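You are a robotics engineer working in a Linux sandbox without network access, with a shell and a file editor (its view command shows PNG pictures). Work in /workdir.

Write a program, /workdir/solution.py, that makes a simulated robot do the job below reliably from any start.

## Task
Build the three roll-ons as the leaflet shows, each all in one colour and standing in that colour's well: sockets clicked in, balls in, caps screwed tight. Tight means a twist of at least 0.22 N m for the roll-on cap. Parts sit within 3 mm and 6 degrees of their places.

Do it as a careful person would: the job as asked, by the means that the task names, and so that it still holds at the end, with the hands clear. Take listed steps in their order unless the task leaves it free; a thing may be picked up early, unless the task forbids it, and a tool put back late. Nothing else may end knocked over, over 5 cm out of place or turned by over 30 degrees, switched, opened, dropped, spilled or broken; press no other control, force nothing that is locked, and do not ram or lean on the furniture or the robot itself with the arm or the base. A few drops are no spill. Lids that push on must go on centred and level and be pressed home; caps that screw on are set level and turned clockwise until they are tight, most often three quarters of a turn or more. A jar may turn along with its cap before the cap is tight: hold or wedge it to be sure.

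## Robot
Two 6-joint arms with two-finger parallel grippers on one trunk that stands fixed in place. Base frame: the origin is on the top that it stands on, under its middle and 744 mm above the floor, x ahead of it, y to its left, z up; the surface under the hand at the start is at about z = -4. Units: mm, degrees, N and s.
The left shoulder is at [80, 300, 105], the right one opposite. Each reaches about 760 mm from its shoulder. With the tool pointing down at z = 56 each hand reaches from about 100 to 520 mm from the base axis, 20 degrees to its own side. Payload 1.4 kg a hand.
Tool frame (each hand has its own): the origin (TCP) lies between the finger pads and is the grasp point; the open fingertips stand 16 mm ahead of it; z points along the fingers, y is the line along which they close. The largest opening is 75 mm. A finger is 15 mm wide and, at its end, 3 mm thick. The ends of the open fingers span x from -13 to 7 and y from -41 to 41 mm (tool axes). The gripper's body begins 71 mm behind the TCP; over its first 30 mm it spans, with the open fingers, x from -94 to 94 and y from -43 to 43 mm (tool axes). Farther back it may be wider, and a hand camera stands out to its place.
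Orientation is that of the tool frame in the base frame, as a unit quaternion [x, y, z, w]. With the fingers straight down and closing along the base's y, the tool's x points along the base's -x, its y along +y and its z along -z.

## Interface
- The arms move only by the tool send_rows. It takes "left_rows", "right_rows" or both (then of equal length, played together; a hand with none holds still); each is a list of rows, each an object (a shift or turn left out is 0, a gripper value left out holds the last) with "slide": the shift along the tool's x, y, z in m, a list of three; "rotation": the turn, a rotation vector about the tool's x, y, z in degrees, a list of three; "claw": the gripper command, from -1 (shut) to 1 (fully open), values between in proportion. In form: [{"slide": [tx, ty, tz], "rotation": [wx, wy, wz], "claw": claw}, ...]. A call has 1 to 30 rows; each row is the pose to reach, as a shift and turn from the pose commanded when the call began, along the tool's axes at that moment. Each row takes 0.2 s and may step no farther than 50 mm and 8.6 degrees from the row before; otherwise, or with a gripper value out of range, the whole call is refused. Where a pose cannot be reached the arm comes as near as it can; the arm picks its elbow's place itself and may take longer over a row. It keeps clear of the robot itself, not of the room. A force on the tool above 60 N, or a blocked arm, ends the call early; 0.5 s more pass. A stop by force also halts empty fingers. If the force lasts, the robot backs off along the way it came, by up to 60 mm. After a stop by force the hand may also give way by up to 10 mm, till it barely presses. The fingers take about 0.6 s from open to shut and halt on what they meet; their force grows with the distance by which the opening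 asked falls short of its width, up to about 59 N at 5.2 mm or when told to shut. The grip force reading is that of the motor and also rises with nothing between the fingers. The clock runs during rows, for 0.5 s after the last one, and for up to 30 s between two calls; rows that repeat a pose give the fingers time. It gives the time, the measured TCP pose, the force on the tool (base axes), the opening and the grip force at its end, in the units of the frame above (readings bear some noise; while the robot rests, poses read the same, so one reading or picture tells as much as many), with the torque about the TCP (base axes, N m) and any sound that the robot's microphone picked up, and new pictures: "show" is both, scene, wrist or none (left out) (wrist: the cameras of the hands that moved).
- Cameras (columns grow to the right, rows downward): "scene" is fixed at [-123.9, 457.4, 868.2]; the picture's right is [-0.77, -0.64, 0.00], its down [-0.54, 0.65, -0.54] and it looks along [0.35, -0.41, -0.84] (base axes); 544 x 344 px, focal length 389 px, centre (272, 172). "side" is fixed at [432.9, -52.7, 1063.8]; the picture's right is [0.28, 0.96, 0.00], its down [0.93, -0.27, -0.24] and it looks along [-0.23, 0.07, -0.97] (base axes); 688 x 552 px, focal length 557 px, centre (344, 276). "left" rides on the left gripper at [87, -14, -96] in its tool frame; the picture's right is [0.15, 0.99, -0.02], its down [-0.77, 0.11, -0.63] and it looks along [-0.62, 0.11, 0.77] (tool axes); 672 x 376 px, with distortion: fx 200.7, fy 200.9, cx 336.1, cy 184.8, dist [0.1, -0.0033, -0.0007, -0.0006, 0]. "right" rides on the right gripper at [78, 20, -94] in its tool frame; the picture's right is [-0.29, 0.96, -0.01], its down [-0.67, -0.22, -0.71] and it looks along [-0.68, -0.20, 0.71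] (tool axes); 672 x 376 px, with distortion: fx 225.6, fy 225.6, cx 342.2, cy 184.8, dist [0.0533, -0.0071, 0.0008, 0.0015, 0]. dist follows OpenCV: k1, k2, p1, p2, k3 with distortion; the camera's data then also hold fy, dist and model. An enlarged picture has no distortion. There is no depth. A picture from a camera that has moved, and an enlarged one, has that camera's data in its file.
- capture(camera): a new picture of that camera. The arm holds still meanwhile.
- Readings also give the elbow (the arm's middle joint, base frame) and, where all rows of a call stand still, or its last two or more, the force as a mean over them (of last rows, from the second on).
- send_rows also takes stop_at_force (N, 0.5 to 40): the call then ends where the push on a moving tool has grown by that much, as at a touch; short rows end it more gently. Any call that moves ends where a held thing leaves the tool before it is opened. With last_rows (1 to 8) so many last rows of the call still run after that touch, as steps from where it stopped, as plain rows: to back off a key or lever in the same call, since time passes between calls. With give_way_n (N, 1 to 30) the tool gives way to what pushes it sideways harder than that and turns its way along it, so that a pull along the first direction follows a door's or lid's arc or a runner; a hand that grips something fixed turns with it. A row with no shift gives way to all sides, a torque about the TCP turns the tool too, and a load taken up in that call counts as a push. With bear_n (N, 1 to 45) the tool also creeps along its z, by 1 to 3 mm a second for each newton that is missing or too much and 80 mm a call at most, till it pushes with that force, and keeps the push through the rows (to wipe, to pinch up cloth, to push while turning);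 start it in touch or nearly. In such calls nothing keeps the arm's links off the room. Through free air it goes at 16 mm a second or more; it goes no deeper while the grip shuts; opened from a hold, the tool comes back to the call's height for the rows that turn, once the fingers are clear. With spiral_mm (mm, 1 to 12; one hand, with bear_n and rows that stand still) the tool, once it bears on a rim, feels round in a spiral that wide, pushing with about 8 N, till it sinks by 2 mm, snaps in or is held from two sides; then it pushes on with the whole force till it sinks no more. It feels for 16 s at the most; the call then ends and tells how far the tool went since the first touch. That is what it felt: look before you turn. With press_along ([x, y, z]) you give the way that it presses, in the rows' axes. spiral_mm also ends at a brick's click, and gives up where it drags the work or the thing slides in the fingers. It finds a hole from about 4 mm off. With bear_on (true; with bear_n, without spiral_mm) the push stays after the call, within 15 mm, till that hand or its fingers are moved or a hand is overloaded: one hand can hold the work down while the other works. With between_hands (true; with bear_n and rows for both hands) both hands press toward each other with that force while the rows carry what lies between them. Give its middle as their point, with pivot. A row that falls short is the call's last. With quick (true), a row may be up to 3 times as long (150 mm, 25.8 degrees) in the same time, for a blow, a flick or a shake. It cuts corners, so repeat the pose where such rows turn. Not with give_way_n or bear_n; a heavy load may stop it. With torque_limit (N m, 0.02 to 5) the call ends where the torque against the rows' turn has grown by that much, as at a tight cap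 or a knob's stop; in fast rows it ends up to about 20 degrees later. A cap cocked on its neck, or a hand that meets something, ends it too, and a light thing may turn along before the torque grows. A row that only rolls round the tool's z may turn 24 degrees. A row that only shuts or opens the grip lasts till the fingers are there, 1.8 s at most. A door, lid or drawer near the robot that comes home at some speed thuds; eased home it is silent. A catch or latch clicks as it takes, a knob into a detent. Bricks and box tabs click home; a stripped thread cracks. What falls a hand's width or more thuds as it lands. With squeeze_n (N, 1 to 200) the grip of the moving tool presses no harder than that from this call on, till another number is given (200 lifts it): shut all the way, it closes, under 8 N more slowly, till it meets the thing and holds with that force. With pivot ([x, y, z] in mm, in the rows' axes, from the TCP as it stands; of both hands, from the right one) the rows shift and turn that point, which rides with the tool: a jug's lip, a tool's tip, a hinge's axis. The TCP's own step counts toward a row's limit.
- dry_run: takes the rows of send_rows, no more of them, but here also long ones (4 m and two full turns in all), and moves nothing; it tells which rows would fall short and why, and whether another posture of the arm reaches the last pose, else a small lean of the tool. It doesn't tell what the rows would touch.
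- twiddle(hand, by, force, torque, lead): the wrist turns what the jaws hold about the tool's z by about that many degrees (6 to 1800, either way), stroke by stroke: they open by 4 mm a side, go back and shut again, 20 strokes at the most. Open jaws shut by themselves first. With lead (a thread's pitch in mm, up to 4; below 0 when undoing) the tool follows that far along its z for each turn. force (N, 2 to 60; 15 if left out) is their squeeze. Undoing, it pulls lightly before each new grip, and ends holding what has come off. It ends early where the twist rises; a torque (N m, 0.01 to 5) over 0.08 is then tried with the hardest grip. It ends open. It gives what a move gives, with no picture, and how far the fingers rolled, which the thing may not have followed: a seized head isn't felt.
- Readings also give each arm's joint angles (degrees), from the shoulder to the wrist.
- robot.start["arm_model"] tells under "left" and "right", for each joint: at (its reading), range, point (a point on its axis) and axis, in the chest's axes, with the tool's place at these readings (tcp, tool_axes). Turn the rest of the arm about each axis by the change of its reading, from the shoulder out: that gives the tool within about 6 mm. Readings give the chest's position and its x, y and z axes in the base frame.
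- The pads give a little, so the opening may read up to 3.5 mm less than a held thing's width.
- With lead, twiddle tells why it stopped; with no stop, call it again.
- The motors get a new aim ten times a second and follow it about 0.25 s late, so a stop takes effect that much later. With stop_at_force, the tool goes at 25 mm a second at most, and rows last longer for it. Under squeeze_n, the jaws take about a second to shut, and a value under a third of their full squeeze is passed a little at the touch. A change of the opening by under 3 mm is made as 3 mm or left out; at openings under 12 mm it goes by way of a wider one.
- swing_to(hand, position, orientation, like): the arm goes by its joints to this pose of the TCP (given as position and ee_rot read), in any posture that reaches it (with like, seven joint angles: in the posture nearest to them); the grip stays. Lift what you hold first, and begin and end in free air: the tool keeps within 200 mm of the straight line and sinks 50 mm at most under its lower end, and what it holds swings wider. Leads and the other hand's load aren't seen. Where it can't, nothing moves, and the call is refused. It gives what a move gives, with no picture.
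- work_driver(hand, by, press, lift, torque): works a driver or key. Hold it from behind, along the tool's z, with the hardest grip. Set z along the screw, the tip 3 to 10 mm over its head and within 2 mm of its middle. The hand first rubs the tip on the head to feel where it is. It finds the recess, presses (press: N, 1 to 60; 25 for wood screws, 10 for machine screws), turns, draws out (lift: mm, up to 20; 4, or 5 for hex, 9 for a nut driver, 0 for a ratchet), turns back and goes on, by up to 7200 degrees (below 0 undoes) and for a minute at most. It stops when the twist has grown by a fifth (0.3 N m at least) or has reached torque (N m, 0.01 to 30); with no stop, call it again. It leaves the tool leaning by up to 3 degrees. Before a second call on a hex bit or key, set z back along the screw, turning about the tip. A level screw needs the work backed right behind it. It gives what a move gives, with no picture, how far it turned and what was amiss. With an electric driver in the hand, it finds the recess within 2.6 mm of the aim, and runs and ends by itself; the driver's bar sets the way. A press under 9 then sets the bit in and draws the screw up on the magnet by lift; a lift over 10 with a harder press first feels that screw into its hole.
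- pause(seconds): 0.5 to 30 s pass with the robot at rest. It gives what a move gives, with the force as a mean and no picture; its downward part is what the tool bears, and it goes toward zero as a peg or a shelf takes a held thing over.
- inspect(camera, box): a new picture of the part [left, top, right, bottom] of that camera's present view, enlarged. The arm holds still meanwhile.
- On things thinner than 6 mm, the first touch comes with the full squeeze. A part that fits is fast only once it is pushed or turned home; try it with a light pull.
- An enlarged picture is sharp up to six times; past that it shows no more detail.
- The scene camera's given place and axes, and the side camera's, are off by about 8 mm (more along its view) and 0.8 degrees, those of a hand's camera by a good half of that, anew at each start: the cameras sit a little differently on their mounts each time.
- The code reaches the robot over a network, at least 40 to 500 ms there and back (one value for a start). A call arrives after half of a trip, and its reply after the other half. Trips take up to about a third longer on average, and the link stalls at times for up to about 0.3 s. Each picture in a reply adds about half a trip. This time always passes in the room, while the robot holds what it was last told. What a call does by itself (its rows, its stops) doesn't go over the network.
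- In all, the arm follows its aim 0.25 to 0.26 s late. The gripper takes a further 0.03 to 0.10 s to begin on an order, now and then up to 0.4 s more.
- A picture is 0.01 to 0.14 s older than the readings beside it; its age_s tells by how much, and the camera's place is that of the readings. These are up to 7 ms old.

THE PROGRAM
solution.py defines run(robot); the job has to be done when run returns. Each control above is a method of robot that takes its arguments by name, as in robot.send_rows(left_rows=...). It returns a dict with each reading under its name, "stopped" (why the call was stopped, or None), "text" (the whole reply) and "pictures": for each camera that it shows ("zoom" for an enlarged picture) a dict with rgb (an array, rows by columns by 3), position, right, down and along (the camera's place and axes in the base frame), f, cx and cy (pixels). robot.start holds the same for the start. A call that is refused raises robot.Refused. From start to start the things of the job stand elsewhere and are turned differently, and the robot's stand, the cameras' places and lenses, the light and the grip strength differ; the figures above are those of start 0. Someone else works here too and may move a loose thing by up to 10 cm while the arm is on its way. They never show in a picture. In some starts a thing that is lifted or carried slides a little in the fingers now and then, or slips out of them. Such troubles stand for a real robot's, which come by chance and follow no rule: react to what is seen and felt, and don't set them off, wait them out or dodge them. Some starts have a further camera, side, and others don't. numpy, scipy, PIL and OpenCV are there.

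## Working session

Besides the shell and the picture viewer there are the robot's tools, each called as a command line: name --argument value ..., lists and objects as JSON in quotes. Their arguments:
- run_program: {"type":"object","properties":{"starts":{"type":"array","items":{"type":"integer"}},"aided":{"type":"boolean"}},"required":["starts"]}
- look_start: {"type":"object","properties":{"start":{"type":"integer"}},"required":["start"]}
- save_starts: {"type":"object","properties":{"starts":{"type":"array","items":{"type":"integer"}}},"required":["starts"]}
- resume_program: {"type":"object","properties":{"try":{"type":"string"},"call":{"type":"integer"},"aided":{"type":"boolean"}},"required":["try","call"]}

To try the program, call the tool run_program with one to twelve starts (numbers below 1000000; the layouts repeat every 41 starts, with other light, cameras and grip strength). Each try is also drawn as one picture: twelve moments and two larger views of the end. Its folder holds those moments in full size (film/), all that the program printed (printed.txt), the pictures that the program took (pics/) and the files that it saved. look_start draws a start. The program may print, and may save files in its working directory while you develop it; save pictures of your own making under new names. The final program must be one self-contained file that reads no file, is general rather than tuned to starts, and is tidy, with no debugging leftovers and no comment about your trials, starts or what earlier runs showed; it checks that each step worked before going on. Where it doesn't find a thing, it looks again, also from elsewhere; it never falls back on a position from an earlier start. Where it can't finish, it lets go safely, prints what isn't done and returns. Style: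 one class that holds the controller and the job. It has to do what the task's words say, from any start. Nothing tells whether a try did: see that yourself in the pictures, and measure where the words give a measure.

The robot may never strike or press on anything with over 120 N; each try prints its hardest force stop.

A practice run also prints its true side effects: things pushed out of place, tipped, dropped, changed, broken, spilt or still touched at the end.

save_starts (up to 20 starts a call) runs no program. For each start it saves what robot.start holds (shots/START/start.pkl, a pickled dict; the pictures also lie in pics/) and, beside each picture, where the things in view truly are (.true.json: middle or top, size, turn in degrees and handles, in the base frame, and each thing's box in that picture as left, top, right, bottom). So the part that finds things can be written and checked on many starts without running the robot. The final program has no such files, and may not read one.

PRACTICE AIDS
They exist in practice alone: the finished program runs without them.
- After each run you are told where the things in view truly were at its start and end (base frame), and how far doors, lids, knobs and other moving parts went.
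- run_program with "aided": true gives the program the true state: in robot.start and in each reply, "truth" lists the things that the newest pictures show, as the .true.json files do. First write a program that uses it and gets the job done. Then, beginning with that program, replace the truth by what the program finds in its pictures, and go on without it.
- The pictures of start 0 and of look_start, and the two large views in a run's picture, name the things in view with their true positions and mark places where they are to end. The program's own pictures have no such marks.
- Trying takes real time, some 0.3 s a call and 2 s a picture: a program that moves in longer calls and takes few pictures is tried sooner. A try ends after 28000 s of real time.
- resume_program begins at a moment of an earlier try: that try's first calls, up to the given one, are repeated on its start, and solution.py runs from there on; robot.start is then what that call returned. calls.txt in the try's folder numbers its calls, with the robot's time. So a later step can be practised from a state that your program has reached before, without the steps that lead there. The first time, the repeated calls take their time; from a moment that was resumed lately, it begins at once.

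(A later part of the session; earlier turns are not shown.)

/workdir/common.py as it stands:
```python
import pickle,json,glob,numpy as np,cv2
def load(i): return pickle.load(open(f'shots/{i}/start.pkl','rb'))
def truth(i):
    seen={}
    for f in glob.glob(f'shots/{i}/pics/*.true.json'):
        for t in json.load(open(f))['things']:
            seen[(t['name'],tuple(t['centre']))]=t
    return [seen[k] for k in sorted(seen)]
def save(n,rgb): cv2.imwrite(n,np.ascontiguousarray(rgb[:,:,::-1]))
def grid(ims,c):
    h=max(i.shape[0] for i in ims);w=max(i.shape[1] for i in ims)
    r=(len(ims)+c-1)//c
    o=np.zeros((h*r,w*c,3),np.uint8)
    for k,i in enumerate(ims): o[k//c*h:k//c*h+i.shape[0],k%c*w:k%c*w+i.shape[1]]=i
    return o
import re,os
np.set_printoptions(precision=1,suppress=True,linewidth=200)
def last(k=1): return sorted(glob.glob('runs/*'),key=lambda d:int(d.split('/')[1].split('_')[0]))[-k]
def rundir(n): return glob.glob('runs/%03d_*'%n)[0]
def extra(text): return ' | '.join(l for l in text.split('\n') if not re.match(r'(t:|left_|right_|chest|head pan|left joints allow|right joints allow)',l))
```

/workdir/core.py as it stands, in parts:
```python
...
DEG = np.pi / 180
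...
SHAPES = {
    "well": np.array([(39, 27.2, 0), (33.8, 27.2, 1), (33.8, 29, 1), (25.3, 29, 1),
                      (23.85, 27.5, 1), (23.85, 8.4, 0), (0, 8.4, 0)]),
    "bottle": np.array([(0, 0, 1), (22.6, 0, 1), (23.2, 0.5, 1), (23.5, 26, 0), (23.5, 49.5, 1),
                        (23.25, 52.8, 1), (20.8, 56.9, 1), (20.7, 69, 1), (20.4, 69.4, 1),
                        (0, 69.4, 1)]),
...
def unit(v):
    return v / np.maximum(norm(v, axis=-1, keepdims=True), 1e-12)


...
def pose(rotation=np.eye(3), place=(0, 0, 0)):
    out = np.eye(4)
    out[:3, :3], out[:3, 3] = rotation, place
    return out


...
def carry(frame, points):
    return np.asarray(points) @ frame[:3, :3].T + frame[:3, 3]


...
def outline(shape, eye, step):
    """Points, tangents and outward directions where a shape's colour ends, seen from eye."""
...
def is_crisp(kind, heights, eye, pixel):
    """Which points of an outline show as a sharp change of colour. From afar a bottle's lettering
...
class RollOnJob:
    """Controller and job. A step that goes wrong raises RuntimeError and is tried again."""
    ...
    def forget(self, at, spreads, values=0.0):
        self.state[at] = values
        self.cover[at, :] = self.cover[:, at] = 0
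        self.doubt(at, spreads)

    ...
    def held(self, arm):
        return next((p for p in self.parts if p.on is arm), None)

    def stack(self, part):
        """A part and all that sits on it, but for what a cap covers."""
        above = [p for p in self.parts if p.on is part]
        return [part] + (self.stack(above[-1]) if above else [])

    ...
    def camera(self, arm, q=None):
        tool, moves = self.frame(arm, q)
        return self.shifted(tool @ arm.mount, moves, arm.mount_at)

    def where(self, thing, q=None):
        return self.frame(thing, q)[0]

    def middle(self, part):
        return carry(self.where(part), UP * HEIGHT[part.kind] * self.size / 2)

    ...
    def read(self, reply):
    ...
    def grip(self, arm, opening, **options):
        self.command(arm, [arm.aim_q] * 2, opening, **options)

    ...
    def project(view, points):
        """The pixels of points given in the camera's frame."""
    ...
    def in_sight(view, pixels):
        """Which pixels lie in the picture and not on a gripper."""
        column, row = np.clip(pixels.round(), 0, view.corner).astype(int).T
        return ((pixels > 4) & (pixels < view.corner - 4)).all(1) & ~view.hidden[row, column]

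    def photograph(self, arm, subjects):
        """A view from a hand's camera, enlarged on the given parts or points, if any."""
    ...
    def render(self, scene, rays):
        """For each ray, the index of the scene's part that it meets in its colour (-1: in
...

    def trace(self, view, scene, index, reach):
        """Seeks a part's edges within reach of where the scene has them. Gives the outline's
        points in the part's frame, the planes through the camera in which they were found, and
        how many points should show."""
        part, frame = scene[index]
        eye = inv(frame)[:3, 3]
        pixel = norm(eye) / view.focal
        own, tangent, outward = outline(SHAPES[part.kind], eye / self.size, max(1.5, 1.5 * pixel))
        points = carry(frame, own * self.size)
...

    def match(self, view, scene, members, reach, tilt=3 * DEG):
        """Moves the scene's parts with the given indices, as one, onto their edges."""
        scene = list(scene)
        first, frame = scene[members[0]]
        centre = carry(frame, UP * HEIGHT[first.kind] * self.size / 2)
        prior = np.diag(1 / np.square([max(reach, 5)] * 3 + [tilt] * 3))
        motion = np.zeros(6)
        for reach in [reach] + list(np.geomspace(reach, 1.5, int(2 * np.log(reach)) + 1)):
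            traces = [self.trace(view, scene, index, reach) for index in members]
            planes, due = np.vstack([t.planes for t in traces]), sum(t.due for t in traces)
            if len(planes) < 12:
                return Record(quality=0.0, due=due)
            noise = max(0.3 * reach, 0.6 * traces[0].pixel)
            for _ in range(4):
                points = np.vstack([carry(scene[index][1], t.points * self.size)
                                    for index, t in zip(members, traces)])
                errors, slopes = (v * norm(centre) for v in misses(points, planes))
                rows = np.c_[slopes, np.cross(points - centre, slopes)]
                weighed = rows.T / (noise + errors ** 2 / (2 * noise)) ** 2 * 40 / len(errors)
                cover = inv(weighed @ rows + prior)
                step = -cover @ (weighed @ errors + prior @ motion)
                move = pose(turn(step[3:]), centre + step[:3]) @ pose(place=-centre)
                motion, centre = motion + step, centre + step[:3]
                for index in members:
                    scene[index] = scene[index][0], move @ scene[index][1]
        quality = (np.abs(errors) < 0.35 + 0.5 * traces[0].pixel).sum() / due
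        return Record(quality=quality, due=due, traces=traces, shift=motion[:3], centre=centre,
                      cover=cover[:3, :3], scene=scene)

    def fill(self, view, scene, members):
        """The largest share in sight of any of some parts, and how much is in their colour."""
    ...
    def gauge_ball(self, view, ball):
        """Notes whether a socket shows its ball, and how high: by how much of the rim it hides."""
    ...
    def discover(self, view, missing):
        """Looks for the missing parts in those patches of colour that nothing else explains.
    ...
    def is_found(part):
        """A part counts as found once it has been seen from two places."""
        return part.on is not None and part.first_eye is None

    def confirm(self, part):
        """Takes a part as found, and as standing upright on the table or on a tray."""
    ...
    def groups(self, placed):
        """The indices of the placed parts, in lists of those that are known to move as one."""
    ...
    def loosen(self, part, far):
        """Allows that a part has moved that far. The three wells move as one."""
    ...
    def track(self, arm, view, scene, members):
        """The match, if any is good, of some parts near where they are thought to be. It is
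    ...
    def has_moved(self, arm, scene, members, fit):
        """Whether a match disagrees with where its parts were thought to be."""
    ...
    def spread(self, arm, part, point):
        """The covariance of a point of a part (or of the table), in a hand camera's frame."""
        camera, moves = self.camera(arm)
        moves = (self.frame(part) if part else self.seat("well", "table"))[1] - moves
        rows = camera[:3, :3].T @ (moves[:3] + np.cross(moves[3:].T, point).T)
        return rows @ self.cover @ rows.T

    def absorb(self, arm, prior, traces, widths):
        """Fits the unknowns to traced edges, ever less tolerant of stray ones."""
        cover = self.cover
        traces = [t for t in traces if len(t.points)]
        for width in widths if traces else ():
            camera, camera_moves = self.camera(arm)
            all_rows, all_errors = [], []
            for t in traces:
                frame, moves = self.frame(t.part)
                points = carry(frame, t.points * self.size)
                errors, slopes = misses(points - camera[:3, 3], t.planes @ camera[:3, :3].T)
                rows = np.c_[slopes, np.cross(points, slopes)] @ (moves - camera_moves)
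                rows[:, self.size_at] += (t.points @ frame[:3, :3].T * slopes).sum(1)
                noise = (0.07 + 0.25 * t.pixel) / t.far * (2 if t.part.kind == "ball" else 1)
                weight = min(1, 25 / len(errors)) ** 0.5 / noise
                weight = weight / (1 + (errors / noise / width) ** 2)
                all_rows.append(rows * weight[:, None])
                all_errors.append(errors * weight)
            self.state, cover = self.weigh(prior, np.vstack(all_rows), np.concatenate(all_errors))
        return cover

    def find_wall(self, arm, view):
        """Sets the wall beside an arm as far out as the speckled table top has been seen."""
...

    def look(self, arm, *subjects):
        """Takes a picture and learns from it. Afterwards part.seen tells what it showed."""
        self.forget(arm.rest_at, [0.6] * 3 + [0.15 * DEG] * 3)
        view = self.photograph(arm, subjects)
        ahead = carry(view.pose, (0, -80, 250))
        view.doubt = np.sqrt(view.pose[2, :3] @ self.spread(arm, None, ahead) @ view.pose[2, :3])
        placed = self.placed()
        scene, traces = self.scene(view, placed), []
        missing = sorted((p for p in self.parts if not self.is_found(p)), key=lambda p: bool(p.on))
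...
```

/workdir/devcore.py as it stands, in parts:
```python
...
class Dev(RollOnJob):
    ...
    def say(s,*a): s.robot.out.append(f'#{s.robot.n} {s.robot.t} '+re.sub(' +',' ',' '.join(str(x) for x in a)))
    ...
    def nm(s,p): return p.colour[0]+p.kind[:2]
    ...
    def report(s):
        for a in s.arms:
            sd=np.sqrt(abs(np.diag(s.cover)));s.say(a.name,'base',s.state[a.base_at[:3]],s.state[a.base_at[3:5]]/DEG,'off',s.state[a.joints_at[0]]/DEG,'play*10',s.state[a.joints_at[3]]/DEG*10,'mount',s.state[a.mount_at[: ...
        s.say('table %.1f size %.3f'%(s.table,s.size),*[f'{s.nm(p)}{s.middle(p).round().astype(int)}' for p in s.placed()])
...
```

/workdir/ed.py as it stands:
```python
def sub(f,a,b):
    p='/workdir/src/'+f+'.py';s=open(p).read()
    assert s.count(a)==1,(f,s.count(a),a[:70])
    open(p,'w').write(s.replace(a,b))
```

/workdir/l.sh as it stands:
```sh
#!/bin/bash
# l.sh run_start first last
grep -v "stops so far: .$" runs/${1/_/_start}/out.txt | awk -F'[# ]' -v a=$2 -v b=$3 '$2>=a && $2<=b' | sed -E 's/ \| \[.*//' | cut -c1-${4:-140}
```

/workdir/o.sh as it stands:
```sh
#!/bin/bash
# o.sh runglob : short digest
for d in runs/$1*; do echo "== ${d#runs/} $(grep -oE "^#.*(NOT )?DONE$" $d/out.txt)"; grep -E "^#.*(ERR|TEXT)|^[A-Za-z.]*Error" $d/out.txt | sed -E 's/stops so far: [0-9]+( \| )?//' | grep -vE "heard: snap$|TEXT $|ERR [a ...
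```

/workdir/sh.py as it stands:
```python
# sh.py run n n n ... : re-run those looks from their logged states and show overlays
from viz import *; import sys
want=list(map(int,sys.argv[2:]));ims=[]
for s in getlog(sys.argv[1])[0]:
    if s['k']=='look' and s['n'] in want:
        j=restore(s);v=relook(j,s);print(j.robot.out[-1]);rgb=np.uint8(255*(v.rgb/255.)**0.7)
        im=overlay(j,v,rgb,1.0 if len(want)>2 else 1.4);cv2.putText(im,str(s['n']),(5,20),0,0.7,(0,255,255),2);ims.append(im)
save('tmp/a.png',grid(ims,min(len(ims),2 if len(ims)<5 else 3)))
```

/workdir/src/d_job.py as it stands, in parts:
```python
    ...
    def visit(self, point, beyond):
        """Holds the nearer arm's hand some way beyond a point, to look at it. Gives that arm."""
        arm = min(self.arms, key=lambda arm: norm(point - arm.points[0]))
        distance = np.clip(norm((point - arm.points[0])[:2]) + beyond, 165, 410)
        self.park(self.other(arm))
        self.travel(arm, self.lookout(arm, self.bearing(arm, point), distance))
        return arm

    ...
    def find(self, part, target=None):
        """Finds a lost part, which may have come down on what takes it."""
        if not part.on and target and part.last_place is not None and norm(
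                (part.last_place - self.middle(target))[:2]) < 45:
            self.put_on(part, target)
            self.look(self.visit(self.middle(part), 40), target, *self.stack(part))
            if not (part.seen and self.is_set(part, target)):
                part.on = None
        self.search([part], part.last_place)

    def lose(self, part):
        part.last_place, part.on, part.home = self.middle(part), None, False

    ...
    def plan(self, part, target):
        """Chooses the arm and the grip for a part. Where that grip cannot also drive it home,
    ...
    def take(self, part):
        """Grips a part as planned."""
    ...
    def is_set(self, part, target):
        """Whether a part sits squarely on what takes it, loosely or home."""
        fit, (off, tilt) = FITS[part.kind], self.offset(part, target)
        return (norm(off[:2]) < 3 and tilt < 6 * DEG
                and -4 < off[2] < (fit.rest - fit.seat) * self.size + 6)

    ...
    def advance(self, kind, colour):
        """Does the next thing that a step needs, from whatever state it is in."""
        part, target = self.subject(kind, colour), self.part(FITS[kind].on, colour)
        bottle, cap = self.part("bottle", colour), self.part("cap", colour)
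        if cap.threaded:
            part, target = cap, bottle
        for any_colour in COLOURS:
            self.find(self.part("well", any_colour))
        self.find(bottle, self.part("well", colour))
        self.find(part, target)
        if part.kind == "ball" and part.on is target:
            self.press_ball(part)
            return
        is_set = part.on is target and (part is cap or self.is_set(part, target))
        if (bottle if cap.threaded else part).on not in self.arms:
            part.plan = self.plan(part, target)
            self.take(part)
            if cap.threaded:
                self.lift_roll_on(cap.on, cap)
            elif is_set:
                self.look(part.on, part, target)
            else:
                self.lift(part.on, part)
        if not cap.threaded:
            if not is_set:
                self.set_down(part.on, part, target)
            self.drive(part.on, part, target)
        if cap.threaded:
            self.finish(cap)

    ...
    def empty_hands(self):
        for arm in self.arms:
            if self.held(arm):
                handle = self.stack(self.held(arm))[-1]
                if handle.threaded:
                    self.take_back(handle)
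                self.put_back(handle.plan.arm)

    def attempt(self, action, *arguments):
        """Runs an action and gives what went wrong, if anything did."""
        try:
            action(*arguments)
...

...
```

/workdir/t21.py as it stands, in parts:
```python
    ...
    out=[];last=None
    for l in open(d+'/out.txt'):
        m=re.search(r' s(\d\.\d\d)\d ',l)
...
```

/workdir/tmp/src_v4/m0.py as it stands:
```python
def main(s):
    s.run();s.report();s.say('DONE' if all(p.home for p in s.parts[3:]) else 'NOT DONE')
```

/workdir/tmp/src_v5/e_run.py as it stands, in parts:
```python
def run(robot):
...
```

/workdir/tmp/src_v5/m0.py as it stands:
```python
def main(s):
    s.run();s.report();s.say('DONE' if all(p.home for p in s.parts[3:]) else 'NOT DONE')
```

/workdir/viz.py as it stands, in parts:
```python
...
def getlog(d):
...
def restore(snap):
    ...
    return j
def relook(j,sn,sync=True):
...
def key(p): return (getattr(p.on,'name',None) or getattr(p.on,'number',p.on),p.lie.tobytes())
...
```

```bash
cd /workdir && export OMP_NUM_THREADS=1; cat > t26.py <<'E'
from viz import *
import sys
out=[]
for s in getlog('026_31')[0][::2]:
    if s['k']=='look':
        j=restore(s);relook(j,s);out.append(np.r_[j.state,[p.seen for p in j.parts]])
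np.save(sys.argv[1],out)
E
python3 t26.py tmp/old.npy
python3 - <<'E'
s=open('/workdir/src/c_see.py').read()
a=s.index('    def trace(self');b=s.index('    def match(self')
s=s[:a]+'''    def shown_outline(self, view, scene, index, pixel):
        """The points of a part's outline that should show, in its own frame at size 1, and their
        places and outward directions in the camera's frame. A pixel is that wide on the part."""
        part, frame = scene[index]
        eye = inv(frame)[:3, 3] / self.size
        own, tangent, outward = outline(SHAPES[part.kind], eye, max(1.5, 1.5 * pixel))
        points = carry(frame, own * self.size)
        normal = unit(np.cross(points, tangent @ frame[:3, :3].T))
        normal *= np.sign((normal * (outward @ frame[:3, :3].T)).sum(1))[:, None]
        keep = self.in_sight(view, self.project(view, points))
        keep &= points[:, 2] > 0.45 * norm(points, axis=1)
        keep &= is_crisp(part.kind, own[:, 2], eye, pixel)
        if keep.any():
            rays = np.vstack([points[keep] + off * normal[keep] for off in (-0.4, 0.4, 2)])
            met = self.render(scene, unit(rays)).reshape(3, -1)
            alike = np.array([p.colour == part.colour for p, _ in scene] + [False, False])
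            keep[keep] = (met[0] == index) & ~alike[met[1]] & ~alike[met[2]]
        return own[keep], points[keep], normal[keep]

    @staticmethod
    def seek_edges(view, colour, pixels, across, span):
        """Where a colour ends on a line across each pixel, within a span. Also gives on which
        lines it clearly does, and on how many it goes right through."""
        def on_lines(layer):
            return cv2.remap(layer, grid, None, cv2.INTER_LINEAR, None, cv2.BORDER_REPLICATE)
        steps = np.arange(-span - 4, span + 4.1, 0.5)
        grid = np.float32(pixels[:, None] + steps[:, None] * across[:, None])
        colours = on_lines(view.image)
        if colour == "white":
            level = np.log(colours + 10)
            drop = np.minimum(np.abs(level[:, 4:-12] - level[:, 12:-4]).max(2), 1)
            drop -= 2.5 * np.abs(level[:, :-16] - level[:, 3:-13]).max(2)
            merged = 0
        else:
            tone = np.clip(on_lines(view.tones[colour]), 0, 0.4)
            drop, merged = tone[:, 3:-13] - tone[:, 13:-3], (tone.min(1) > 0.2).sum()
        drop = drop * (1 - 0.4 * (steps[8:-8] / (span + 1)) ** 2)
        best = drop.argmax(1)
        window = colours[np.arange(len(best))[:, None], best[:, None] + np.arange(17)]
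        inside, outside = window[:, 1:4].mean(1), window[:, -4:-1].mean(1)
        contrast, shading = inside - outside, unit(inside + outside)
        if colour != "white":
            contrast -= 0.9 * shading * (contrast * shading).sum(1, keepdims=True)
        slope = -np.diff((window * contrast[:, None]).sum(2))
        slope = np.maximum(slope - 0.35 * slope.max(1, keepdims=True), 0) + 1e-9
        off = steps[best] + 0.25 + 0.5 * (slope @ np.arange(16)) / slope.sum(1)
        return pixels + off[:, None] * across, drop.max(1) > 0.12, merged

    def trace(self, view, scene, index, reach):
        """Seeks a part's edges within reach of where the scene has them. Gives the outline's
        points in the part's frame, the planes through the camera in which they were found, and
        how many points should show."""
        part, frame = scene[index]
        far = norm(frame[:3, 3])
        out = Record(part=part, points=np.zeros((0, 3)), planes=np.zeros((0, 3)), due=0,
                     pixel=far / view.focal, far=far)
        own, points, normal = self.shown_outline(view, scene, index, out.pixel)
        if len(own) >= 5:
            pixels = self.project(view, points)
            along = unit(self.project(view, points + 0.1 * unit(np.cross(points, normal))) - pixels)
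            across, span = along[:, ::-1] * (1, -1), np.ceil(max(2.5, reach / out.pixel))
            edge, found, merged = self.seek_edges(view, part.colour, pixels, across, span)
            found &= self.in_sight(view, edge)
            planes = unit(np.cross(self.rays(view, edge + along), self.rays(view, edge)))
            out.points, out.planes, out.due = own[found], planes[found], len(own) - 0.5 * merged
        return out

'''+s[b:]
a=s.index('    def look(self')
s=s[:a]+'''    def track_all(self, arm, view):
        """The traces of the placed parts in a view, and the parts that should show but do not."""
        placed = self.placed()
        scene, traces, absent = self.scene(view, placed), [], []
        for members in sorted(self.groups(placed), key=lambda g: norm(scene[g[0]][1][:3, 3])):
            root = placed[members[0]]
            shown = self.fill(view, scene, members)[0]
            if shown < 0.15 or norm(self.middle(root) - view.pose[:3, 3]) > 480:
                continue
            fit = self.track(arm, view, scene, members)
            if fit:
                if self.has_moved(arm, scene, members, fit):
                    if shown < 0.55 and (fit.quality < 0.9 or fit.due < 60):
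                        continue
                    self.loosen(root, max(norm(fit.shift), 1))
                scene = fit.scene
                traces += fit.traces
                for index in members:
                    placed[index].seen = True
            elif shown > 0.55 and root.on == "table":
                absent.insert(0, root)
                if root.first_eye is not None:
                    root.on = None
        return traces, absent

    def look(self, arm, *subjects):
        """Takes a picture and learns from it. Afterwards part.seen tells what it showed."""
        self.forget(arm.rest_at, [0.6] * 3 + [0.15 * DEG] * 3)
        view = self.photograph(arm, subjects)
        ahead = carry(view.pose, (0, -80, 250))
        view.doubt = np.sqrt(view.pose[2, :3] @ self.spread(arm, None, ahead) @ view.pose[2, :3])
        missing = sorted((p for p in self.parts if not self.is_found(p)), key=lambda p: bool(p.on))
        for part in self.parts:
            part.seen = False

        traces, absent = self.track_all(arm, view)
        prior = self.state.copy()
        self.absorb(arm, view, prior, traces, (300, 100, 20, 6))
        before = self.state.copy()
        traces += self.discover(view, absent + missing)
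        prior = np.where(self.state == before, prior, self.state)
        self.absorb(arm, view, prior, traces, (300, 100, 20, 6))
        scene = self.scene(view, self.placed())
        traces = [self.trace(view, scene, i, 1.5) for i, (part, _) in enumerate(scene) if part.seen]
        self.cover = self.absorb(arm, view, prior, traces, (4, 3))

        for part in self.parts:
            if part.seen and not self.is_found(part) and norm(
                    part.first_eye - view.pose[:3, 3]) > 40:
                self.confirm(part)
        view.pose = self.camera(arm)[0]
        for part in self.placed():
            if part.kind == "ball" and part.on in self.parts and part.on.seen:
                self.gauge_ball(view, part)
        if not subjects:
            self.find_wall(arm, view)
        return view

'''
s=s.replace("def absorb(self, arm, prior, traces, widths):","def absorb(self, arm, view, prior, traces, widths):")
s=s.replace('''        """Fits the unknowns to traced edges, ever less tolerant of stray ones."""''','''        """Fits the unknowns and the view's pose to traced edges, ever less tolerant of stray
        ones. Gives the covariance that results."""''')
s=s.replace('''np.concatenate(all_errors))
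        return cover''','''np.concatenate(all_errors))
        view.pose = self.camera(arm)[0]
        return cover''')
open('/workdir/src/c_see.py','w').write(s)
E
./mk.sh m0.py; python3 t26.py tmp/new.npy; python3 -c "
import numpy as np
a,b=np.load('tmp/old.npy'),np.load('tmp/new.npy');print(a.shape,np.sort(abs(a-b).max(1))[-5:])"; awk 'length>100' core.py | wc -l; grep -n -B3 "# ---- Finding" core.py; tail -8 core.py
```

```text
(80, 191) [3.76462594e-09 3.86937415e-09 4.32737579e-09 9.20249477e-09
 1.84800228e-08]
0
1108-            self.find_wall(arm, view)
1109-        return view
1110-
1111:    # ---- Finding the things ----
        for arm in self.arms:
            self.attempt(self.park, arm)
        for kind, colour in undone:
            why = troubles.get((kind, colour)) or "it is not home"
            print(f"Not done: the {kind} of the {colour} roll-on ({why}).")

def run(robot):
    RollOnJob(robot).run()
```

```bash
cd /workdir && python3 - <<'E'
from ed import sub
sub('d_job','''            self.look(self.visit(self.middle(part), 40), target, *self.stack(part))
            if not (part.seen and self.is_set(part, target)):
                part.on = None
''','''            if self.attempt(self.check_seat, self.visit(self.middle(part), 40), part):
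                part.on = None
''')
sub('d_job','''            part.plan = self.plan(part, target)
            self.take(part)
''','''            self.empty_hands()
            part.plan = self.plan(part, target)
            self.take(part)
''')
open('src/e_run.py','w').write('\n\ndef run(robot):\n    RollOnJob(robot).run()\n')
E
cat > src/m8.py <<'E'
_lu=Dev.line_up
def line_up(s,arm,part,target):
    done=s.__dict__.setdefault('dropped',[]);key=(part.kind,target.colour,part.kind=='bottle' and s.part('cap',target.colour).home)
    above=_lu(s,arm,part,target)
    if key not in done:
        done.append(key)
        if key[:2]==('cap','pink'): s.lose(target);raise RuntimeError('TEST lose bottle')
        if key[:2]==('ball','blue'): s.lose(s.part('well','blue'));raise RuntimeError('TEST lose well')
        if key[1]=='green':
            s.say('TEXT DROP',s.nm(part));s.grip(arm,arm.opening+12);s.grip(arm,0)
    return above
Dev.line_up=line_up
def main(s):
    s.robot.errs=-8
    s.run();s.report();s.say('DONE' if all(p.home for p in s.parts[3:]) else 'NOT DONE')
E
./mk.sh m8.py
```

```text
(no output)
```

run_program --starts '[19,21,37,46]'

```text
start 19: the program ran to its end; ended at 1209 s after 731 calls; force stops 0; side effects: rollons ball1 is still touched; picture: runs/029_start19/film.png
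truly, at the start (base frame, mm): marble holder middle [391.0, 49.0, 13.0], turned 144.0 degrees; roll-on bottle middle [445.0, -150.0, 36.0], turned -23.0 degrees; roller ball middle [343.0, -131.0, 19.0], turned 140.0 degrees; roll-on bottle middle [454.0, -295.0, 36.0], turned 159.0 degrees; roller ball middle [329.0, -238.0, 19.0], turned -12.0 degrees; roll-on bottle middle [434.0, 345.0, 36.0], turned -137.0 degrees; roller ball middle [330.0, -321.0, 19.0], turned 164.0 degrees; ball socket middle [321.0, 372.0, 15.0], turned -127.0 degrees; roll-on cap middle [463.0, 292.0, 26.0], turned 16.0 degrees; ball socket middle [338.0, 271.0, 15.0], turned -1.0 degrees; roll-on cap middle [452.0, -214.0, 26.0], turned -32.0 degrees; ball socket middle [324.0, 433.0, 15.0], turned -147.0 degrees; roll-on cap middle [467.0, 425.0, 26.0], turned 53.0 degrees; parts tray middle [391.0, -237.0, 6.0], turned -90.0 degrees; parts tray middle [387.0, 363.0, 6.0], turned -90.0 degrees; roll-on set leaflet middle [640.0, 64.0, 132.0], turned -90.0 degrees
truly, at the end (base frame, mm): marble holder middle [392.0, 50.0, 13.0], turned 144.0 degrees; roll-on bottle middle [454.0, 5.0, 40.0], turned -53.0 degrees; roller ball middle [454.0, 5.0, 86.0], turned 145.0 degrees; roll-on bottle middle [394.0, 53.0, 44.0], turned 100.0 degrees; roller ball middle [222.0, -363.0, 150.0], turned -47.0 degrees; roll-on bottle middle [329.0, 94.0, 40.0], turned -123.0 degrees; roller ball middle [398.0, 59.0, 90.0], turned -143.0 degrees; ball socket middle [454.0, 5.0, 77.0], turned 166.0 degrees; roll-on cap middle [463.0, 292.0, 26.0], turned 16.0 degrees; ball socket middle [398.0, 58.0, 80.0], turned -94.0 degrees; roll-on cap middle [452.0, -214.0, 26.0], turned -32.0 degrees; ball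 socket middle [329.0, 94.0, 77.0], turned 148.0 degrees; roll-on cap middle [467.0, 425.0, 26.0], turned 53.0 degrees; parts tray middle [387.0, 363.0, 6.0], turned -90.0 degrees; parts tray middle [391.0, -237.0, 6.0], turned -90.0 degrees

start 21: the program ran to its end; ended at 1111 s after 678 calls; force stops 0; side effects: none; picture: runs/029_start21/film.png
truly, at the start (base frame, mm): marble holder middle [383.0, -107.0, 7.0], turned -169.0 degrees; roll-on bottle middle [424.0, 258.0, 29.0], turned 179.0 degrees; roller ball middle [300.0, -243.0, 13.0], turned 168.0 degrees; roll-on bottle middle [441.0, 172.0, 29.0], turned 130.0 degrees; roller ball middle [297.0, -324.0, 13.0], turned 152.0 degrees; roll-on bottle middle [435.0, 343.0, 29.0], turned -131.0 degrees; roller ball middle [295.0, -404.0, 13.0], turned -60.0 degrees; ball socket middle [314.0, 259.0, 9.0], turned 139.0 degrees; roll-on cap middle [431.0, -416.0, 19.0], turned -15.0 degrees; ball socket middle [285.0, 367.0, 9.0], turned -85.0 degrees; roll-on cap middle [427.0, -341.0, 19.0], turned -59.0 degrees; ball socket middle [320.0, 208.0, 9.0], turned 129.0 degrees; roll-on cap middle [436.0, -223.0, 19.0], turned -134.0 degrees; parts tray middle [369.0, 278.0, 1.0], turned -93.0 degrees; parts tray middle [359.0, -326.0, 1.0], turned -92.0 degrees; roll-on set leaflet middle [619.0, -34.0, 127.0], turned -92.0 degrees
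truly, at the end (base frame, mm): marble holder middle [310.0, -56.0, 7.0], turned -173.0 degrees; roll-on bottle middle [381.0, -46.0, 32.0], turned 169.0 degrees; roller ball middle [381.0, -46.0, 75.0], turned -136.0 degrees; roll-on bottle middle [405.0, 262.0, 19.0], turned 83.0 degrees; roller ball middle [239.0, -64.0, 74.0], turned -116.0 degrees; roll-on bottle middle [239.0, -64.0, 32.0], turned -168.0 degrees; roller ball middle [295.0, -404.0, 13.0], turned -60.0 degrees; ball socket middle [381.0, -46.0, 67.0], turned 162.0 degrees; roll-on cap middle [381.0, -46.0, 73.0], turned -133.0 degrees; ball socket middle [285.0, 367.0, 9.0], turned -85.0 degrees; roll-on cap middle [427.0, -341.0, 19.0], turned -59.0 degrees; ball socket middle [239.0, -64.0, 67.0], turned 118.0 degrees; roll-on cap middle [239.0, -64.0, 73.0], turned 98.0 degrees; parts tray middle [359.0, -326.0, 1.0], turned -92.0 degrees; parts tray middle [369.0, 278.0, 1.0], turned -93.0 degrees
Not done: the bottle of the green roll-on (the green well is not to be seen).
Not done: the socket of the green roll-on (it is not home).
Not done: the ball of the green roll-on (it is not home).
Not done: the cap of the green roll-on (it is not home).

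start 37: the program ran to its end; ended at 994 s after 649 calls; force stops 0; side effects: none; picture: runs/029_start37/film.png
truly, at the start (base frame, mm): marble holder middle [423.0, 76.0, 10.0], turned -125.0 degrees; roll-on bottle middle [465.0, 445.0, 33.0], turned -63.0 degrees; roller ball middle [232.0, -146.0, 16.0], turned -41.0 degrees; roll-on bottle middle [350.0, -300.0, 33.0], turned -174.0 degrees; roller ball middle [227.0, -227.0, 16.0], turned 107.0 degrees; roll-on bottle middle [417.0, 265.0, 33.0], turned 148.0 degrees; roller ball middle [222.0, -308.0, 16.0], turned -40.0 degrees; ball socket middle [275.0, 346.0, 12.0], turned 91.0 degrees; roll-on cap middle [451.0, 366.0, 23.0], turned -88.0 degrees; ball socket middle [289.0, 395.0, 12.0], turned 156.0 degrees; roll-on cap middle [357.0, -214.0, 23.0], turned 42.0 degrees; ball socket middle [305.0, 480.0, 12.0], turned -131.0 degrees; roll-on cap middle [383.0, -155.0, 23.0], turned 46.0 degrees; parts tray middle [367.0, 382.0, 4.0], turned -104.0 degrees; parts tray middle [291.0, -231.0, 4.0], turned -94.0 degrees; roll-on set leaflet middle [656.0, 89.0, 129.0], turned -94.0 degrees
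truly, at the end (base frame, mm): marble holder middle [423.0, 77.0, 10.0], turned -125.0 degrees; roll-on bottle middle [466.0, 138.0, 37.0], turned -66.0 degrees; roller ball middle [466.0, 138.0, 81.0], turned 40.0 degrees; roll-on bottle middle [331.0, -298.0, 33.0], turned -161.0 degrees; roller ball middle [227.0, -227.0, 16.0], turned 107.0 degrees; roll-on bottle middle [381.0, 16.0, 37.0], turned 149.0 degrees; roller ball middle [380.0, 16.0, 81.0], turned 74.0 degrees; ball socket middle [466.0, 138.0, 73.0], turned 61.0 degrees; roll-on cap middle [466.0, 138.0, 80.0], turned 53.0 degrees; ball socket middle [289.0, 395.0, 12.0], turned 156.0 degrees; roll-on cap middle [357.0, -214.0, 23.0], turned 42.0 degrees; ball socket middle [381.0, 16.0, 73.0], turned -172.0 degrees; roll-on cap middle [381.0, 16.0, 80.0], turned -138.0 degrees; parts tray middle [291.0, -231.0, 4.0], turned -94.0 degrees; parts tray middle [367.0, 382.0, 4.0], turned -104.0 degrees
Not done: the bottle of the green roll-on (it does not go on).
Not done: the socket of the green roll-on (it is not home).
Not done: the ball of the green roll-on (it is not home).
Not done: the cap of the green roll-on (it is not home).

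start 46: the program ran to its end; ended at 1472 s after 802 calls; force stops 0; side effects: none; picture: runs/029_start46/film.png
truly, at the start (base frame, mm): marble holder middle [341.0, -21.0, 13.0], turned 95.0 degrees; roll-on bottle middle [363.0, 214.0, 38.0], turned -3.0 degrees; roller ball middle [312.0, -259.0, 20.0], turned 29.0 degrees; roll-on bottle middle [449.0, -322.0, 38.0], turned -147.0 degrees; roller ball middle [327.0, -335.0, 20.0], turned -22.0 degrees; roll-on bottle middle [449.0, -381.0, 38.0], turned -178.0 degrees; roller ball middle [342.0, -411.0, 20.0], turned -71.0 degrees; ball socket middle [276.0, 207.0, 15.0], turned -83.0 degrees; roll-on cap middle [353.0, 364.0, 27.0], turned 103.0 degrees; ball socket middle [227.0, 366.0, 15.0], turned 126.0 degrees; roll-on cap middle [416.0, -220.0, 27.0], turned 14.0 degrees; ball socket middle [230.0, 300.0, 15.0], turned -88.0 degrees; roll-on cap middle [360.0, 291.0, 27.0], turned -96.0 degrees; parts tray middle [384.0, -324.0, 6.0], turned -79.0 degrees; parts tray middle [307.0, 293.0, 6.0], turned -83.0 degrees; roll-on set leaflet middle [641.0, -36.0, 131.0], turned -85.0 degrees
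truly, at the end (base frame, mm): marble holder middle [340.0, -22.0, 13.0], turned 95.0 degrees; roll-on bottle middle [347.0, -103.0, 42.0], turned 26.0 degrees; roller ball middle [347.0, -103.0, 90.0], turned 92.0 degrees; roll-on bottle middle [341.0, -21.0, 42.0], turned -175.0 degrees; roller ball middle [341.0, -21.0, 89.0], turned 29.0 degrees; roll-on bottle middle [333.0, 59.0, 42.0], turned -79.0 degrees; roller ball middle [333.0, 59.0, 90.0], turned 31.0 degrees; ball socket middle [347.0, -103.0, 81.0], turned -77.0 degrees; roll-on cap middle [347.0, -103.0, 88.0], turned 118.0 degrees; ball socket middle [341.0, -21.0, 81.0], turned 99.0 degrees; roll-on cap middle [416.0, -220.0, 27.0], turned 14.0 degrees; ball socket middle [333.0, 59.0, 81.0], turned -139.0 degrees; roll-on cap middle [333.0, 59.0, 88.0], turned -1.0 degrees; parts tray middle [307.0, 293.0, 6.0], turned -83.0 degrees; parts tray middle [384.0, -323.0, 6.0], turned -79.0 degrees
Not done: the ball of the green roll-on (it does not go on).
Not done: the cap of the green roll-on (it is not home).
```

```bash
cd /workdir && ./o.sh 029 100 40 | tr '\n' ';' | sed 's/==/\n==/g'
```

```text
== 029_start19 ;#83 DROP gbo;#86 it does not go on;#181 DROP gso;#184 it does not go on;#312 DROP wba;#315 it slipped out;#370 it cannot be lined up;#418 it does not go on;#450 it cannot be lined up;#465 the green bottle is not to be seen;#472 695.2 ERR check_seat it sits askew;#518 not found: green bottle;#525 797.9 ERR check_seat it sits askew;#571 not found: green bottle;#578 901.8 ERR check_seat it sits askew;#624 not found: green bottle;#631 1007.2 ERR check_seat it sits askew;#677 not found: green bottle;#684 1113.8 ERR check_seat it sits askew;#731 not found: green bottle;SystemError: too many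 errors;
== 029_start21 #678 1111.3 NOT DONE;#76 DROP gbo;#79 it does not go on #85 #113;#120 the green well is not to be seen;#147 it does not go on;#151 something has been moved;#183 it cannot be lined up;#187 something has been moved;#199 the green well is not to be seen #220;#328 something has been moved;#374 TEST lose well;#431 TEST lose bottle;#458 the pink cap is not to be seen;#569 it does not go on;
== 029_start37 #649 993.7 NOT DONE;#87 DROP gbo;#90 it does not go on #97 #103 #109 #115 #121 #127 #137;#169 it cannot be lined up;#177 it does not go on;#257 something has been moved;#314 TEST lose well;#352 stopped in row 3 (left hand): the held thing left the tool;#390 TEST lose bottle;
== 029_start46 #802 1471.8 NOT DONE;#72 DROP gbo;#75 it does not go on #89 #98;#175 DROP gso;#254 DROP wba;#256 stopped in row 1 (right hand): the held thing left the tool;#307 it does not go on #330 #353 #384 #415 #430 #453 #468 #483;#505 TEST lose well;#560 TEST lose bottle;
```

```bash
cd /workdir && export OMP_NUM_THREADS=1; ./l.sh 029_37 84 104 130 | sed -E 's/ \|.*//'; echo; ./l.sh 029_46 250 335 130 | sed -E 's/ \|.*//' | cut -c1-110; python3 sh.py 029_37 93 96 133 137 >/dev/null; cp tmp/a.png tmp/b.png
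```

```text
#87 141.8 look r f384 gwe gbo bbo gap0.14
#87 141.8  off gbo [ 0.3 -0.3 23.2] tilt 0.3 F [2.8 2.2 2.2] w 42.0
#87 141.8 TEXT DROP gbo
#90 147.3  off gbo [-0.9 -0.3 19.8] tilt 1.1 F [-1.9 -0.8 10.3] w 37.2
#90 147.3 ERR advance it does not go on
#91 148.5 MARK gbo real 130 cpu 20
#93 151.3 look r f364 gwe bbo UNSEEN gbo
#93 151.3  off gbo [ 0. -0.1 35. ] tilt 0.5 F [2.7 3.8 1.7] w 37.2
#96 154.0 look r f393 gwe bbo UNSEEN gbo
#96 154.0  off gbo [-0.5 -0.2 22.3] tilt 0.1 F [-1.3 -1.5 2.3] w 37.2
#97 156.7  off gbo [-0.2 0.3 21.4] tilt 1.9 F [1.9 0.3 7.6] w 37.2
#97 156.7 ERR advance it does not go on
#98 157.9 MARK gbo real 143 cpu 21
#100 160.7 look r f359 gwe bbo UNSEEN gbo
#100 160.7  off gbo [ 0.3 0.4 36.2] tilt 0.3 F [4.4 3.3 1.4] w 37.2
#102 162.3 look r f390 gwe bbo UNSEEN gbo
#102 162.3  off gbo [-0.5 0.1 22.3] tilt 0.5 F [-0.1 -0.1 -0.2] w 37.2
#103 164.9  off gbo [-0.6 0.2 19.8] tilt 1.5 F [ 0. -1.5 11.4] w 37.2
#103 164.9 ERR advance it does not go on
#104 166.2 MARK gbo real 153 cpu 21

#250 441.9 look r f688 wba wba gap0.14
#252 447.7 look r f448 pwe gwe bwe pbo gbo bbo pso gso bso wba wba bca gap0.08
#252 447.7  off wba [-2.4 -0.6 35.7] tilt 0.0 F [-0.4 0.3 1.4] w 32.9
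#254 450.1 look r f448 pwe gwe bwe pbo gbo bbo pso gso bso wba wba bca gap0.06
#254 450.1  off wba [ 0.6 0.1 21.8] tilt 0.0 F [ 3.5 2.4 -0.1] w 32.9
#254 450.1 TEXT DROP wba
#256 455.9 TEXT stopped in row 1 (right hand): the held thing left the tool; the commanded pose is now the mea
#257 456.9 ERR advance stopped in row 1 (right hand): the held thing left the tool; the commanded pose is now 
#260 461.9 MARK gba real 451 cpu 46
#260 461.9 plan wba right 61.8 [0. 0.] lean 8 
#263 469.8 look r f210 wba gca
#266 474.0 look r f744 wba
#267 477.3  grip wba -1.1
#269 479.0  loosen wba held 2.0
#269 479.0 look r f737 wba gap1.10
#271 485.6 look r f436 pwe bwe pbo bbo pso bso wba wba bca UNSEEN gwe UNSEEN gbo UNSEEN gso gap0.17
#272 485.6 look r f210 pwe bwe pbo bbo pso bso wba wba gca bca gap0.24
#274 490.3 look r f1136 pwe gwe pbo gbo pso gso
#274 490.3  off wba [-3.8 -1.1 55.3] tilt 0.0 F [ 0.3 -0.5 -0.1] w 32.9
#279 497.0 look r f428 pwe bwe pbo bbo pso bso wba wba bca UNSEEN gwe UNSEEN gbo UNSEEN gso gap0.09
#280 497.0 look r f210 pwe bwe pbo bbo pso bso wba wba gca bca gap0.19
#282 502.4 look r f1113 pwe gwe pbo gbo pso gso
#282 502.4  off wba [-0.9 -2.6 41.2] tilt 0.0 F [-2.2 0.2 -1.1] w 32.9
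#287 508.7 look r f428 pwe bwe pbo bbo pso bso wba wba(2) bca UNSEEN gwe UNSEEN gbo UNSEEN gso gap0.11
#288 508.7 look r f210 pwe bwe pbo bbo pso bso wba wba gca bca gap0.13
#290 514.1 look r f1088 pwe gwe pbo gbo pso gso
#290 514.1  off wba [-1.1 -2.4 38.2] tilt 0.0 F [ 3. 2.5 -0.1] w 32.9
#295 520.4 look r f437 pwe bwe pbo bbo pso bso wba wba(3) bca UNSEEN gwe UNSEEN gbo UNSEEN gso gap0.17
#296 520.4 look r f210 pwe bwe pbo bbo pso bso wba wba gca bca gap0.10
#298 525.8 look r f1107 pwe gwe pbo gbo pso gso
#298 525.8  off wba [-1.4 -2.9 31.8] tilt 0.0 F [-1.2 -1.3 -0.7] w 32.9
#303 531.9 look r f432 pwe bwe pbo bbo pso bso wba wba(2) bca UNSEEN gwe UNSEEN gbo UNSEEN gso gap0.16
#304 531.9 look r f210 pwe bwe pbo bbo pso bso wba wba gca bca gap0.09
#306 536.6 look r f1072 pwe gwe pbo gbo pso gso
#306 536.6  off wba [ 0.2 -1.2 32.6] tilt 0.0 F [4.5 3. 1.4] w 32.9
#307 540.1  off wba [ 0.2 -0.7 28.8] tilt 0.0 F [ 0.5 -0.4 16.4] w 32.9
#307 540.1 ERR advance it does not go on
#308 541.6 MARK gba real 605 cpu 65
#310 543.3 look r f441 pwe bwe pbo bbo pso bso wba wba(2) bca UNSEEN gwe UNSEEN gbo UNSEEN gso gap0.27
#311 543.3 look r f210 pwe bwe pbo bbo pso bso wba wba gca bca gap0.16
#313 548.5 look r f1071 pwe gwe pbo gbo pso gso
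#313 548.5  off wba [-0. 1.3 49.4] tilt 0.0 F [2.8 2. 1.5] w 32.9
#318 554.8 look r f426 pwe bwe pbo bbo pso bso wba wba(3) bca UNSEEN gwe UNSEEN gbo UNSEEN gso gap0.22
#319 554.8 look r f210 pwe bwe pbo bbo pso bso wba wba gca bca gap0.18
#321 559.4 look r f1117 pwe gwe pbo gbo pso gso
#321 559.4  off wba [-3.3 -1.7 42.4] tilt 0.0 F [5.1 4.3 4.3] w 32.9
#326 565.7 look r f448 pwe bwe pbo bbo pso bso wba wba(3) bca UNSEEN gwe UNSEEN gbo UNSEEN gso gap0.33
#327 565.7 look r f210 pwe bwe pbo bbo pso bso wba wba gca bca gap0.21
#329 570.9 look r f1076 pwe gwe pbo gbo pso gso
#329 570.9  off wba [ 0.1 0.1 39.4] tilt 0.0 F [-5.1 -4.3 -3.6] w 32.9
#330 574.3  off wba [ 2.3 2.3 28.7] tilt 0.0 F [ 1.3 0.9 16.7] w 32.9
#330 574.3 ERR advance it does not go on
#331 575.7 MARK gba real 680 cpu 74
#333 577.7 look r f439 pwe bwe pbo bbo pso bso wba wba bca UNSEEN gwe UNSEEN gbo UNSEEN gso gap0.32
#334 577.7 look r f210 pwe bwe pbo bbo pso bso wba wba gca bca gap0.20
```

View /workdir/tmp/b.png

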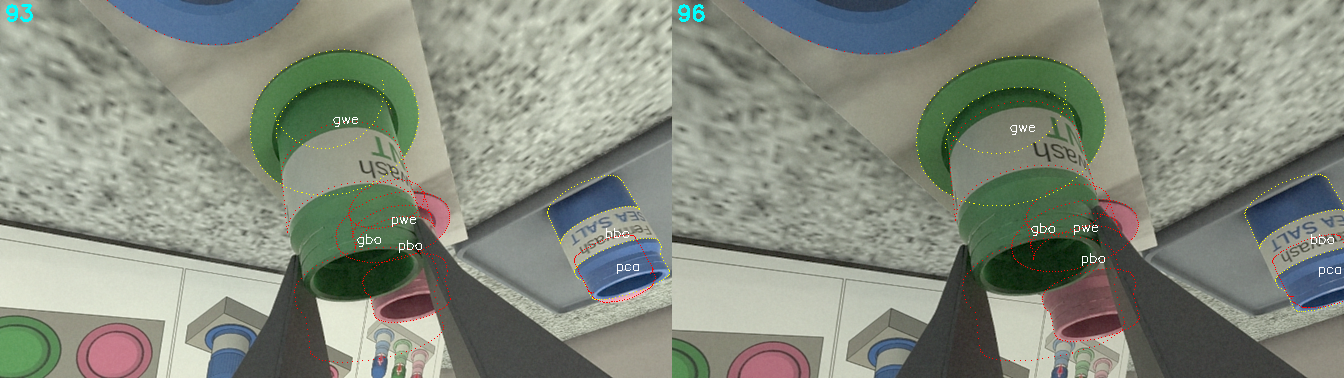

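```bash
cd /workdir && export OMP_NUM_THREADS=1; cat > t27.py <<'E'
# wide matches of held parts that were not seen
from viz import *
import re,sys
for d in sorted(glob.glob('runs/'+sys.argv[1]+'*')):
    k=0;last=-99
    for s in getlog(d)[0]:
        if s['k']!='look': continue
        j=restore(s);arm=[a for a in j.arms if a.name==s['arm']][0];h=j.held(arm)
        if not h: continue
        line=[l for l in open(d+'/out.txt') if l.startswith('#%d '%s['n']) and ' look ' in l][0]
        if j.nm(h) in line.split('UNSEEN')[0]: continue
        k=k+1 if s['n']-last<25 else 0;last=s['n']
        if k>=int(sys.argv[2]): continue
        def tr(a,view,scene,members):
            if scene[members[0]][0] is h:
                o=[]
                for r in (2.5,10.5,18,28):
                    f=j.match(view,scene,members,r,10*DEG);o.append('%.2f/%d/%.0f/%.2f'%(f.quality,f.due,norm(getattr(f,'shift',0)),j.fill(view,getattr(f,'scene',scene),members)[1]))
                print(d[5:].replace('start',''),s['n'],j.nm(h),*o);raise StopIteration
        j.track=tr
        try: relook(j,s)
        except StopIteration: pass
E
python3 t27.py 029 4; python3 t27.py '02[4-7]' 1 | awk '{split($4,a,"/"); if(a[1]<0.8) print}'
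```

```text
029_19 89 gbo 0.00/78/0/0.78 0.31/108/18/0.96 0.95/97/25/1.00 0.94/95/25/1.00
029_19 514 wba 0.47/34/3/1.00 0.54/41/26/1.00 0.62/40/26/1.00 0.56/36/27/1.00
029_19 567 wba 0.50/34/1/1.00 0.53/34/20/1.00 0.57/35/22/1.00 0.35/43/32/1.00
029_21 82 gbo 0.19/129/3/0.37 0.19/129/4/0.41 0.19/134/5/0.37 0.94/105/22/1.00
029_21 84 gbo 0.17/133/1/0.36 0.18/132/5/0.37 0.92/111/22/1.00 0.93/110/22/1.00
029_21 88 gbo 0.20/137/3/0.34 0.21/139/4/0.33 0.19/138/4/0.33 0.96/106/24/1.00
029_21 93 gbo 0.18/131/4/0.20 0.18/131/6/0.21 0.18/134/6/0.23 0.99/110/24/0.99
029_37 93 gbo 0.15/125/4/0.38 0.18/126/8/0.39 0.17/130/8/0.39 0.96/109/22/1.00
029_37 96 gbo 0.22/119/5/0.40 0.42/102/18/0.50 0.41/103/18/0.53 0.95/110/22/1.00
029_37 100 gbo 0.24/123/3/0.36 0.21/130/11/0.37 0.23/130/12/0.39 0.97/110/22/1.00
029_37 102 gbo 0.22/121/4/0.36 0.24/124/5/0.40 0.37/99/17/0.51 0.94/108/22/1.00
029_37 542 bca 0.54/92/2/0.98 0.52/93/2/0.97 0.55/92/2/0.97 0.53/93/2/0.98
029_37 544 bca 0.49/93/2/0.98 0.52/96/3/0.98 0.55/92/3/0.98 0.52/95/3/0.98
029_46 78 gbo 0.16/83/8/0.80 0.48/128/18/0.97 1.00/90/27/1.00 0.46/123/28/0.97
029_46 83 gbo 0.14/70/4/0.84 0.33/39/17/0.96 0.99/89/27/1.00 0.56/105/28/0.98
029_46 88 gbo 0.13/81/4/0.85 0.31/42/12/0.95 1.00/89/27/1.00 0.56/105/28/0.98
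029_46 92 gbo 0.13/79/2/0.85 0.32/109/16/0.96 1.00/89/27/1.00 1.00/89/27/1.00
029_46 578 pbo 0.83/79/3/1.00 0.82/79/3/1.00 0.82/79/3/1.00 0.82/79/3/1.00
024_0 653 bca 0.48/91/2/0.95 0.47/85/2/0.93 0.44/89/2/0.93 0.44/86/1/0.92
024_10 482 bca 0.52/106/1/0.94 0.53/106/2/0.94 0.67/88/5/0.95 0.66/89/5/0.95
024_44 533 bca 0.53/72/2/0.94 0.74/47/2/0.92 0.53/76/4/0.97 0.51/76/3/0.95
024_52 400 pca 0.51/55/1/0.99 0.53/54/1/0.99 0.53/54/1/0.99 0.53/54/1/0.99
024_52 459 pbo 0.42/194/6/0.60 0.88/207/7/0.70 0.88/206/7/0.70 0.88/206/7/0.70
024_52 534 gca 0.56/96/1/0.96 0.42/110/3/1.00 0.41/110/3/1.00 0.44/105/3/1.00
024_52 595 gbo 0.40/179/3/0.71 0.95/168/4/0.72 0.95/168/4/0.72 0.95/168/4/0.72
024_52 695 bca 0.45/75/2/0.97 0.28/92/7/0.99 0.45/60/2/0.98 0.47/57/2/0.98
024_6 510 bca 0.41/145/4/0.98 0.57/102/4/0.95 0.55/105/4/0.95 0.54/106/4/0.95
024_63 434 gca 0.54/91/1/0.97 0.51/95/1/0.98 0.51/95/1/0.98 0.49/97/1/0.98
024_67 433 gca 0.52/69/2/0.96 0.49/69/2/0.96 0.49/69/2/0.96 0.50/68/2/0.96
024_70 409 gca 0.43/67/2/0.98 0.50/74/3/0.98 0.44/76/3/0.97 0.46/74/3/0.98
024_70 512 bca 0.41/83/4/0.97 0.45/79/6/1.00 0.38/82/6/1.00 0.47/78/6/1.00
025_12 597 bca 0.52/90/1/0.97 0.47/88/3/0.98 0.47/89/1/0.97 0.50/87/4/0.98
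025_14 605 bca 0.55/103/3/0.96 0.55/104/3/0.96 0.55/102/3/0.96 0.53/108/3/0.96
025_15 526 bca 0.47/87/1/0.96 0.44/96/1/0.97 0.44/95/1/0.96 0.45/97/1/0.97
025_17 515 bca 0.61/106/1/0.95 0.48/131/4/0.97 0.48/132/3/0.97 0.49/132/2/0.97
025_18 562 bca 0.54/73/2/0.97 0.44/86/5/0.96 0.43/88/6/0.98 0.44/87/6/0.97
025_23 487 bca 0.52/89/1/0.96 0.45/103/3/0.99 0.47/102/3/0.98 0.49/103/2/0.98
026_34 558 bca 0.51/118/2/0.95 0.51/108/2/0.94 0.51/113/1/0.95 0.49/114/2/0.95
026_35 572 bca 0.52/88/2/0.97 0.52/100/3/0.97 0.53/90/2/0.96 0.53/101/4/0.97
026_35 597 bca 0.55/86/3/0.97 0.53/90/5/0.99 0.53/92/5/0.99 0.54/93/5/0.99
027_19 438 pca 0.47/121/2/0.95 0.49/121/2/0.95 0.49/122/1/0.95 0.48/121/2/0.95
```

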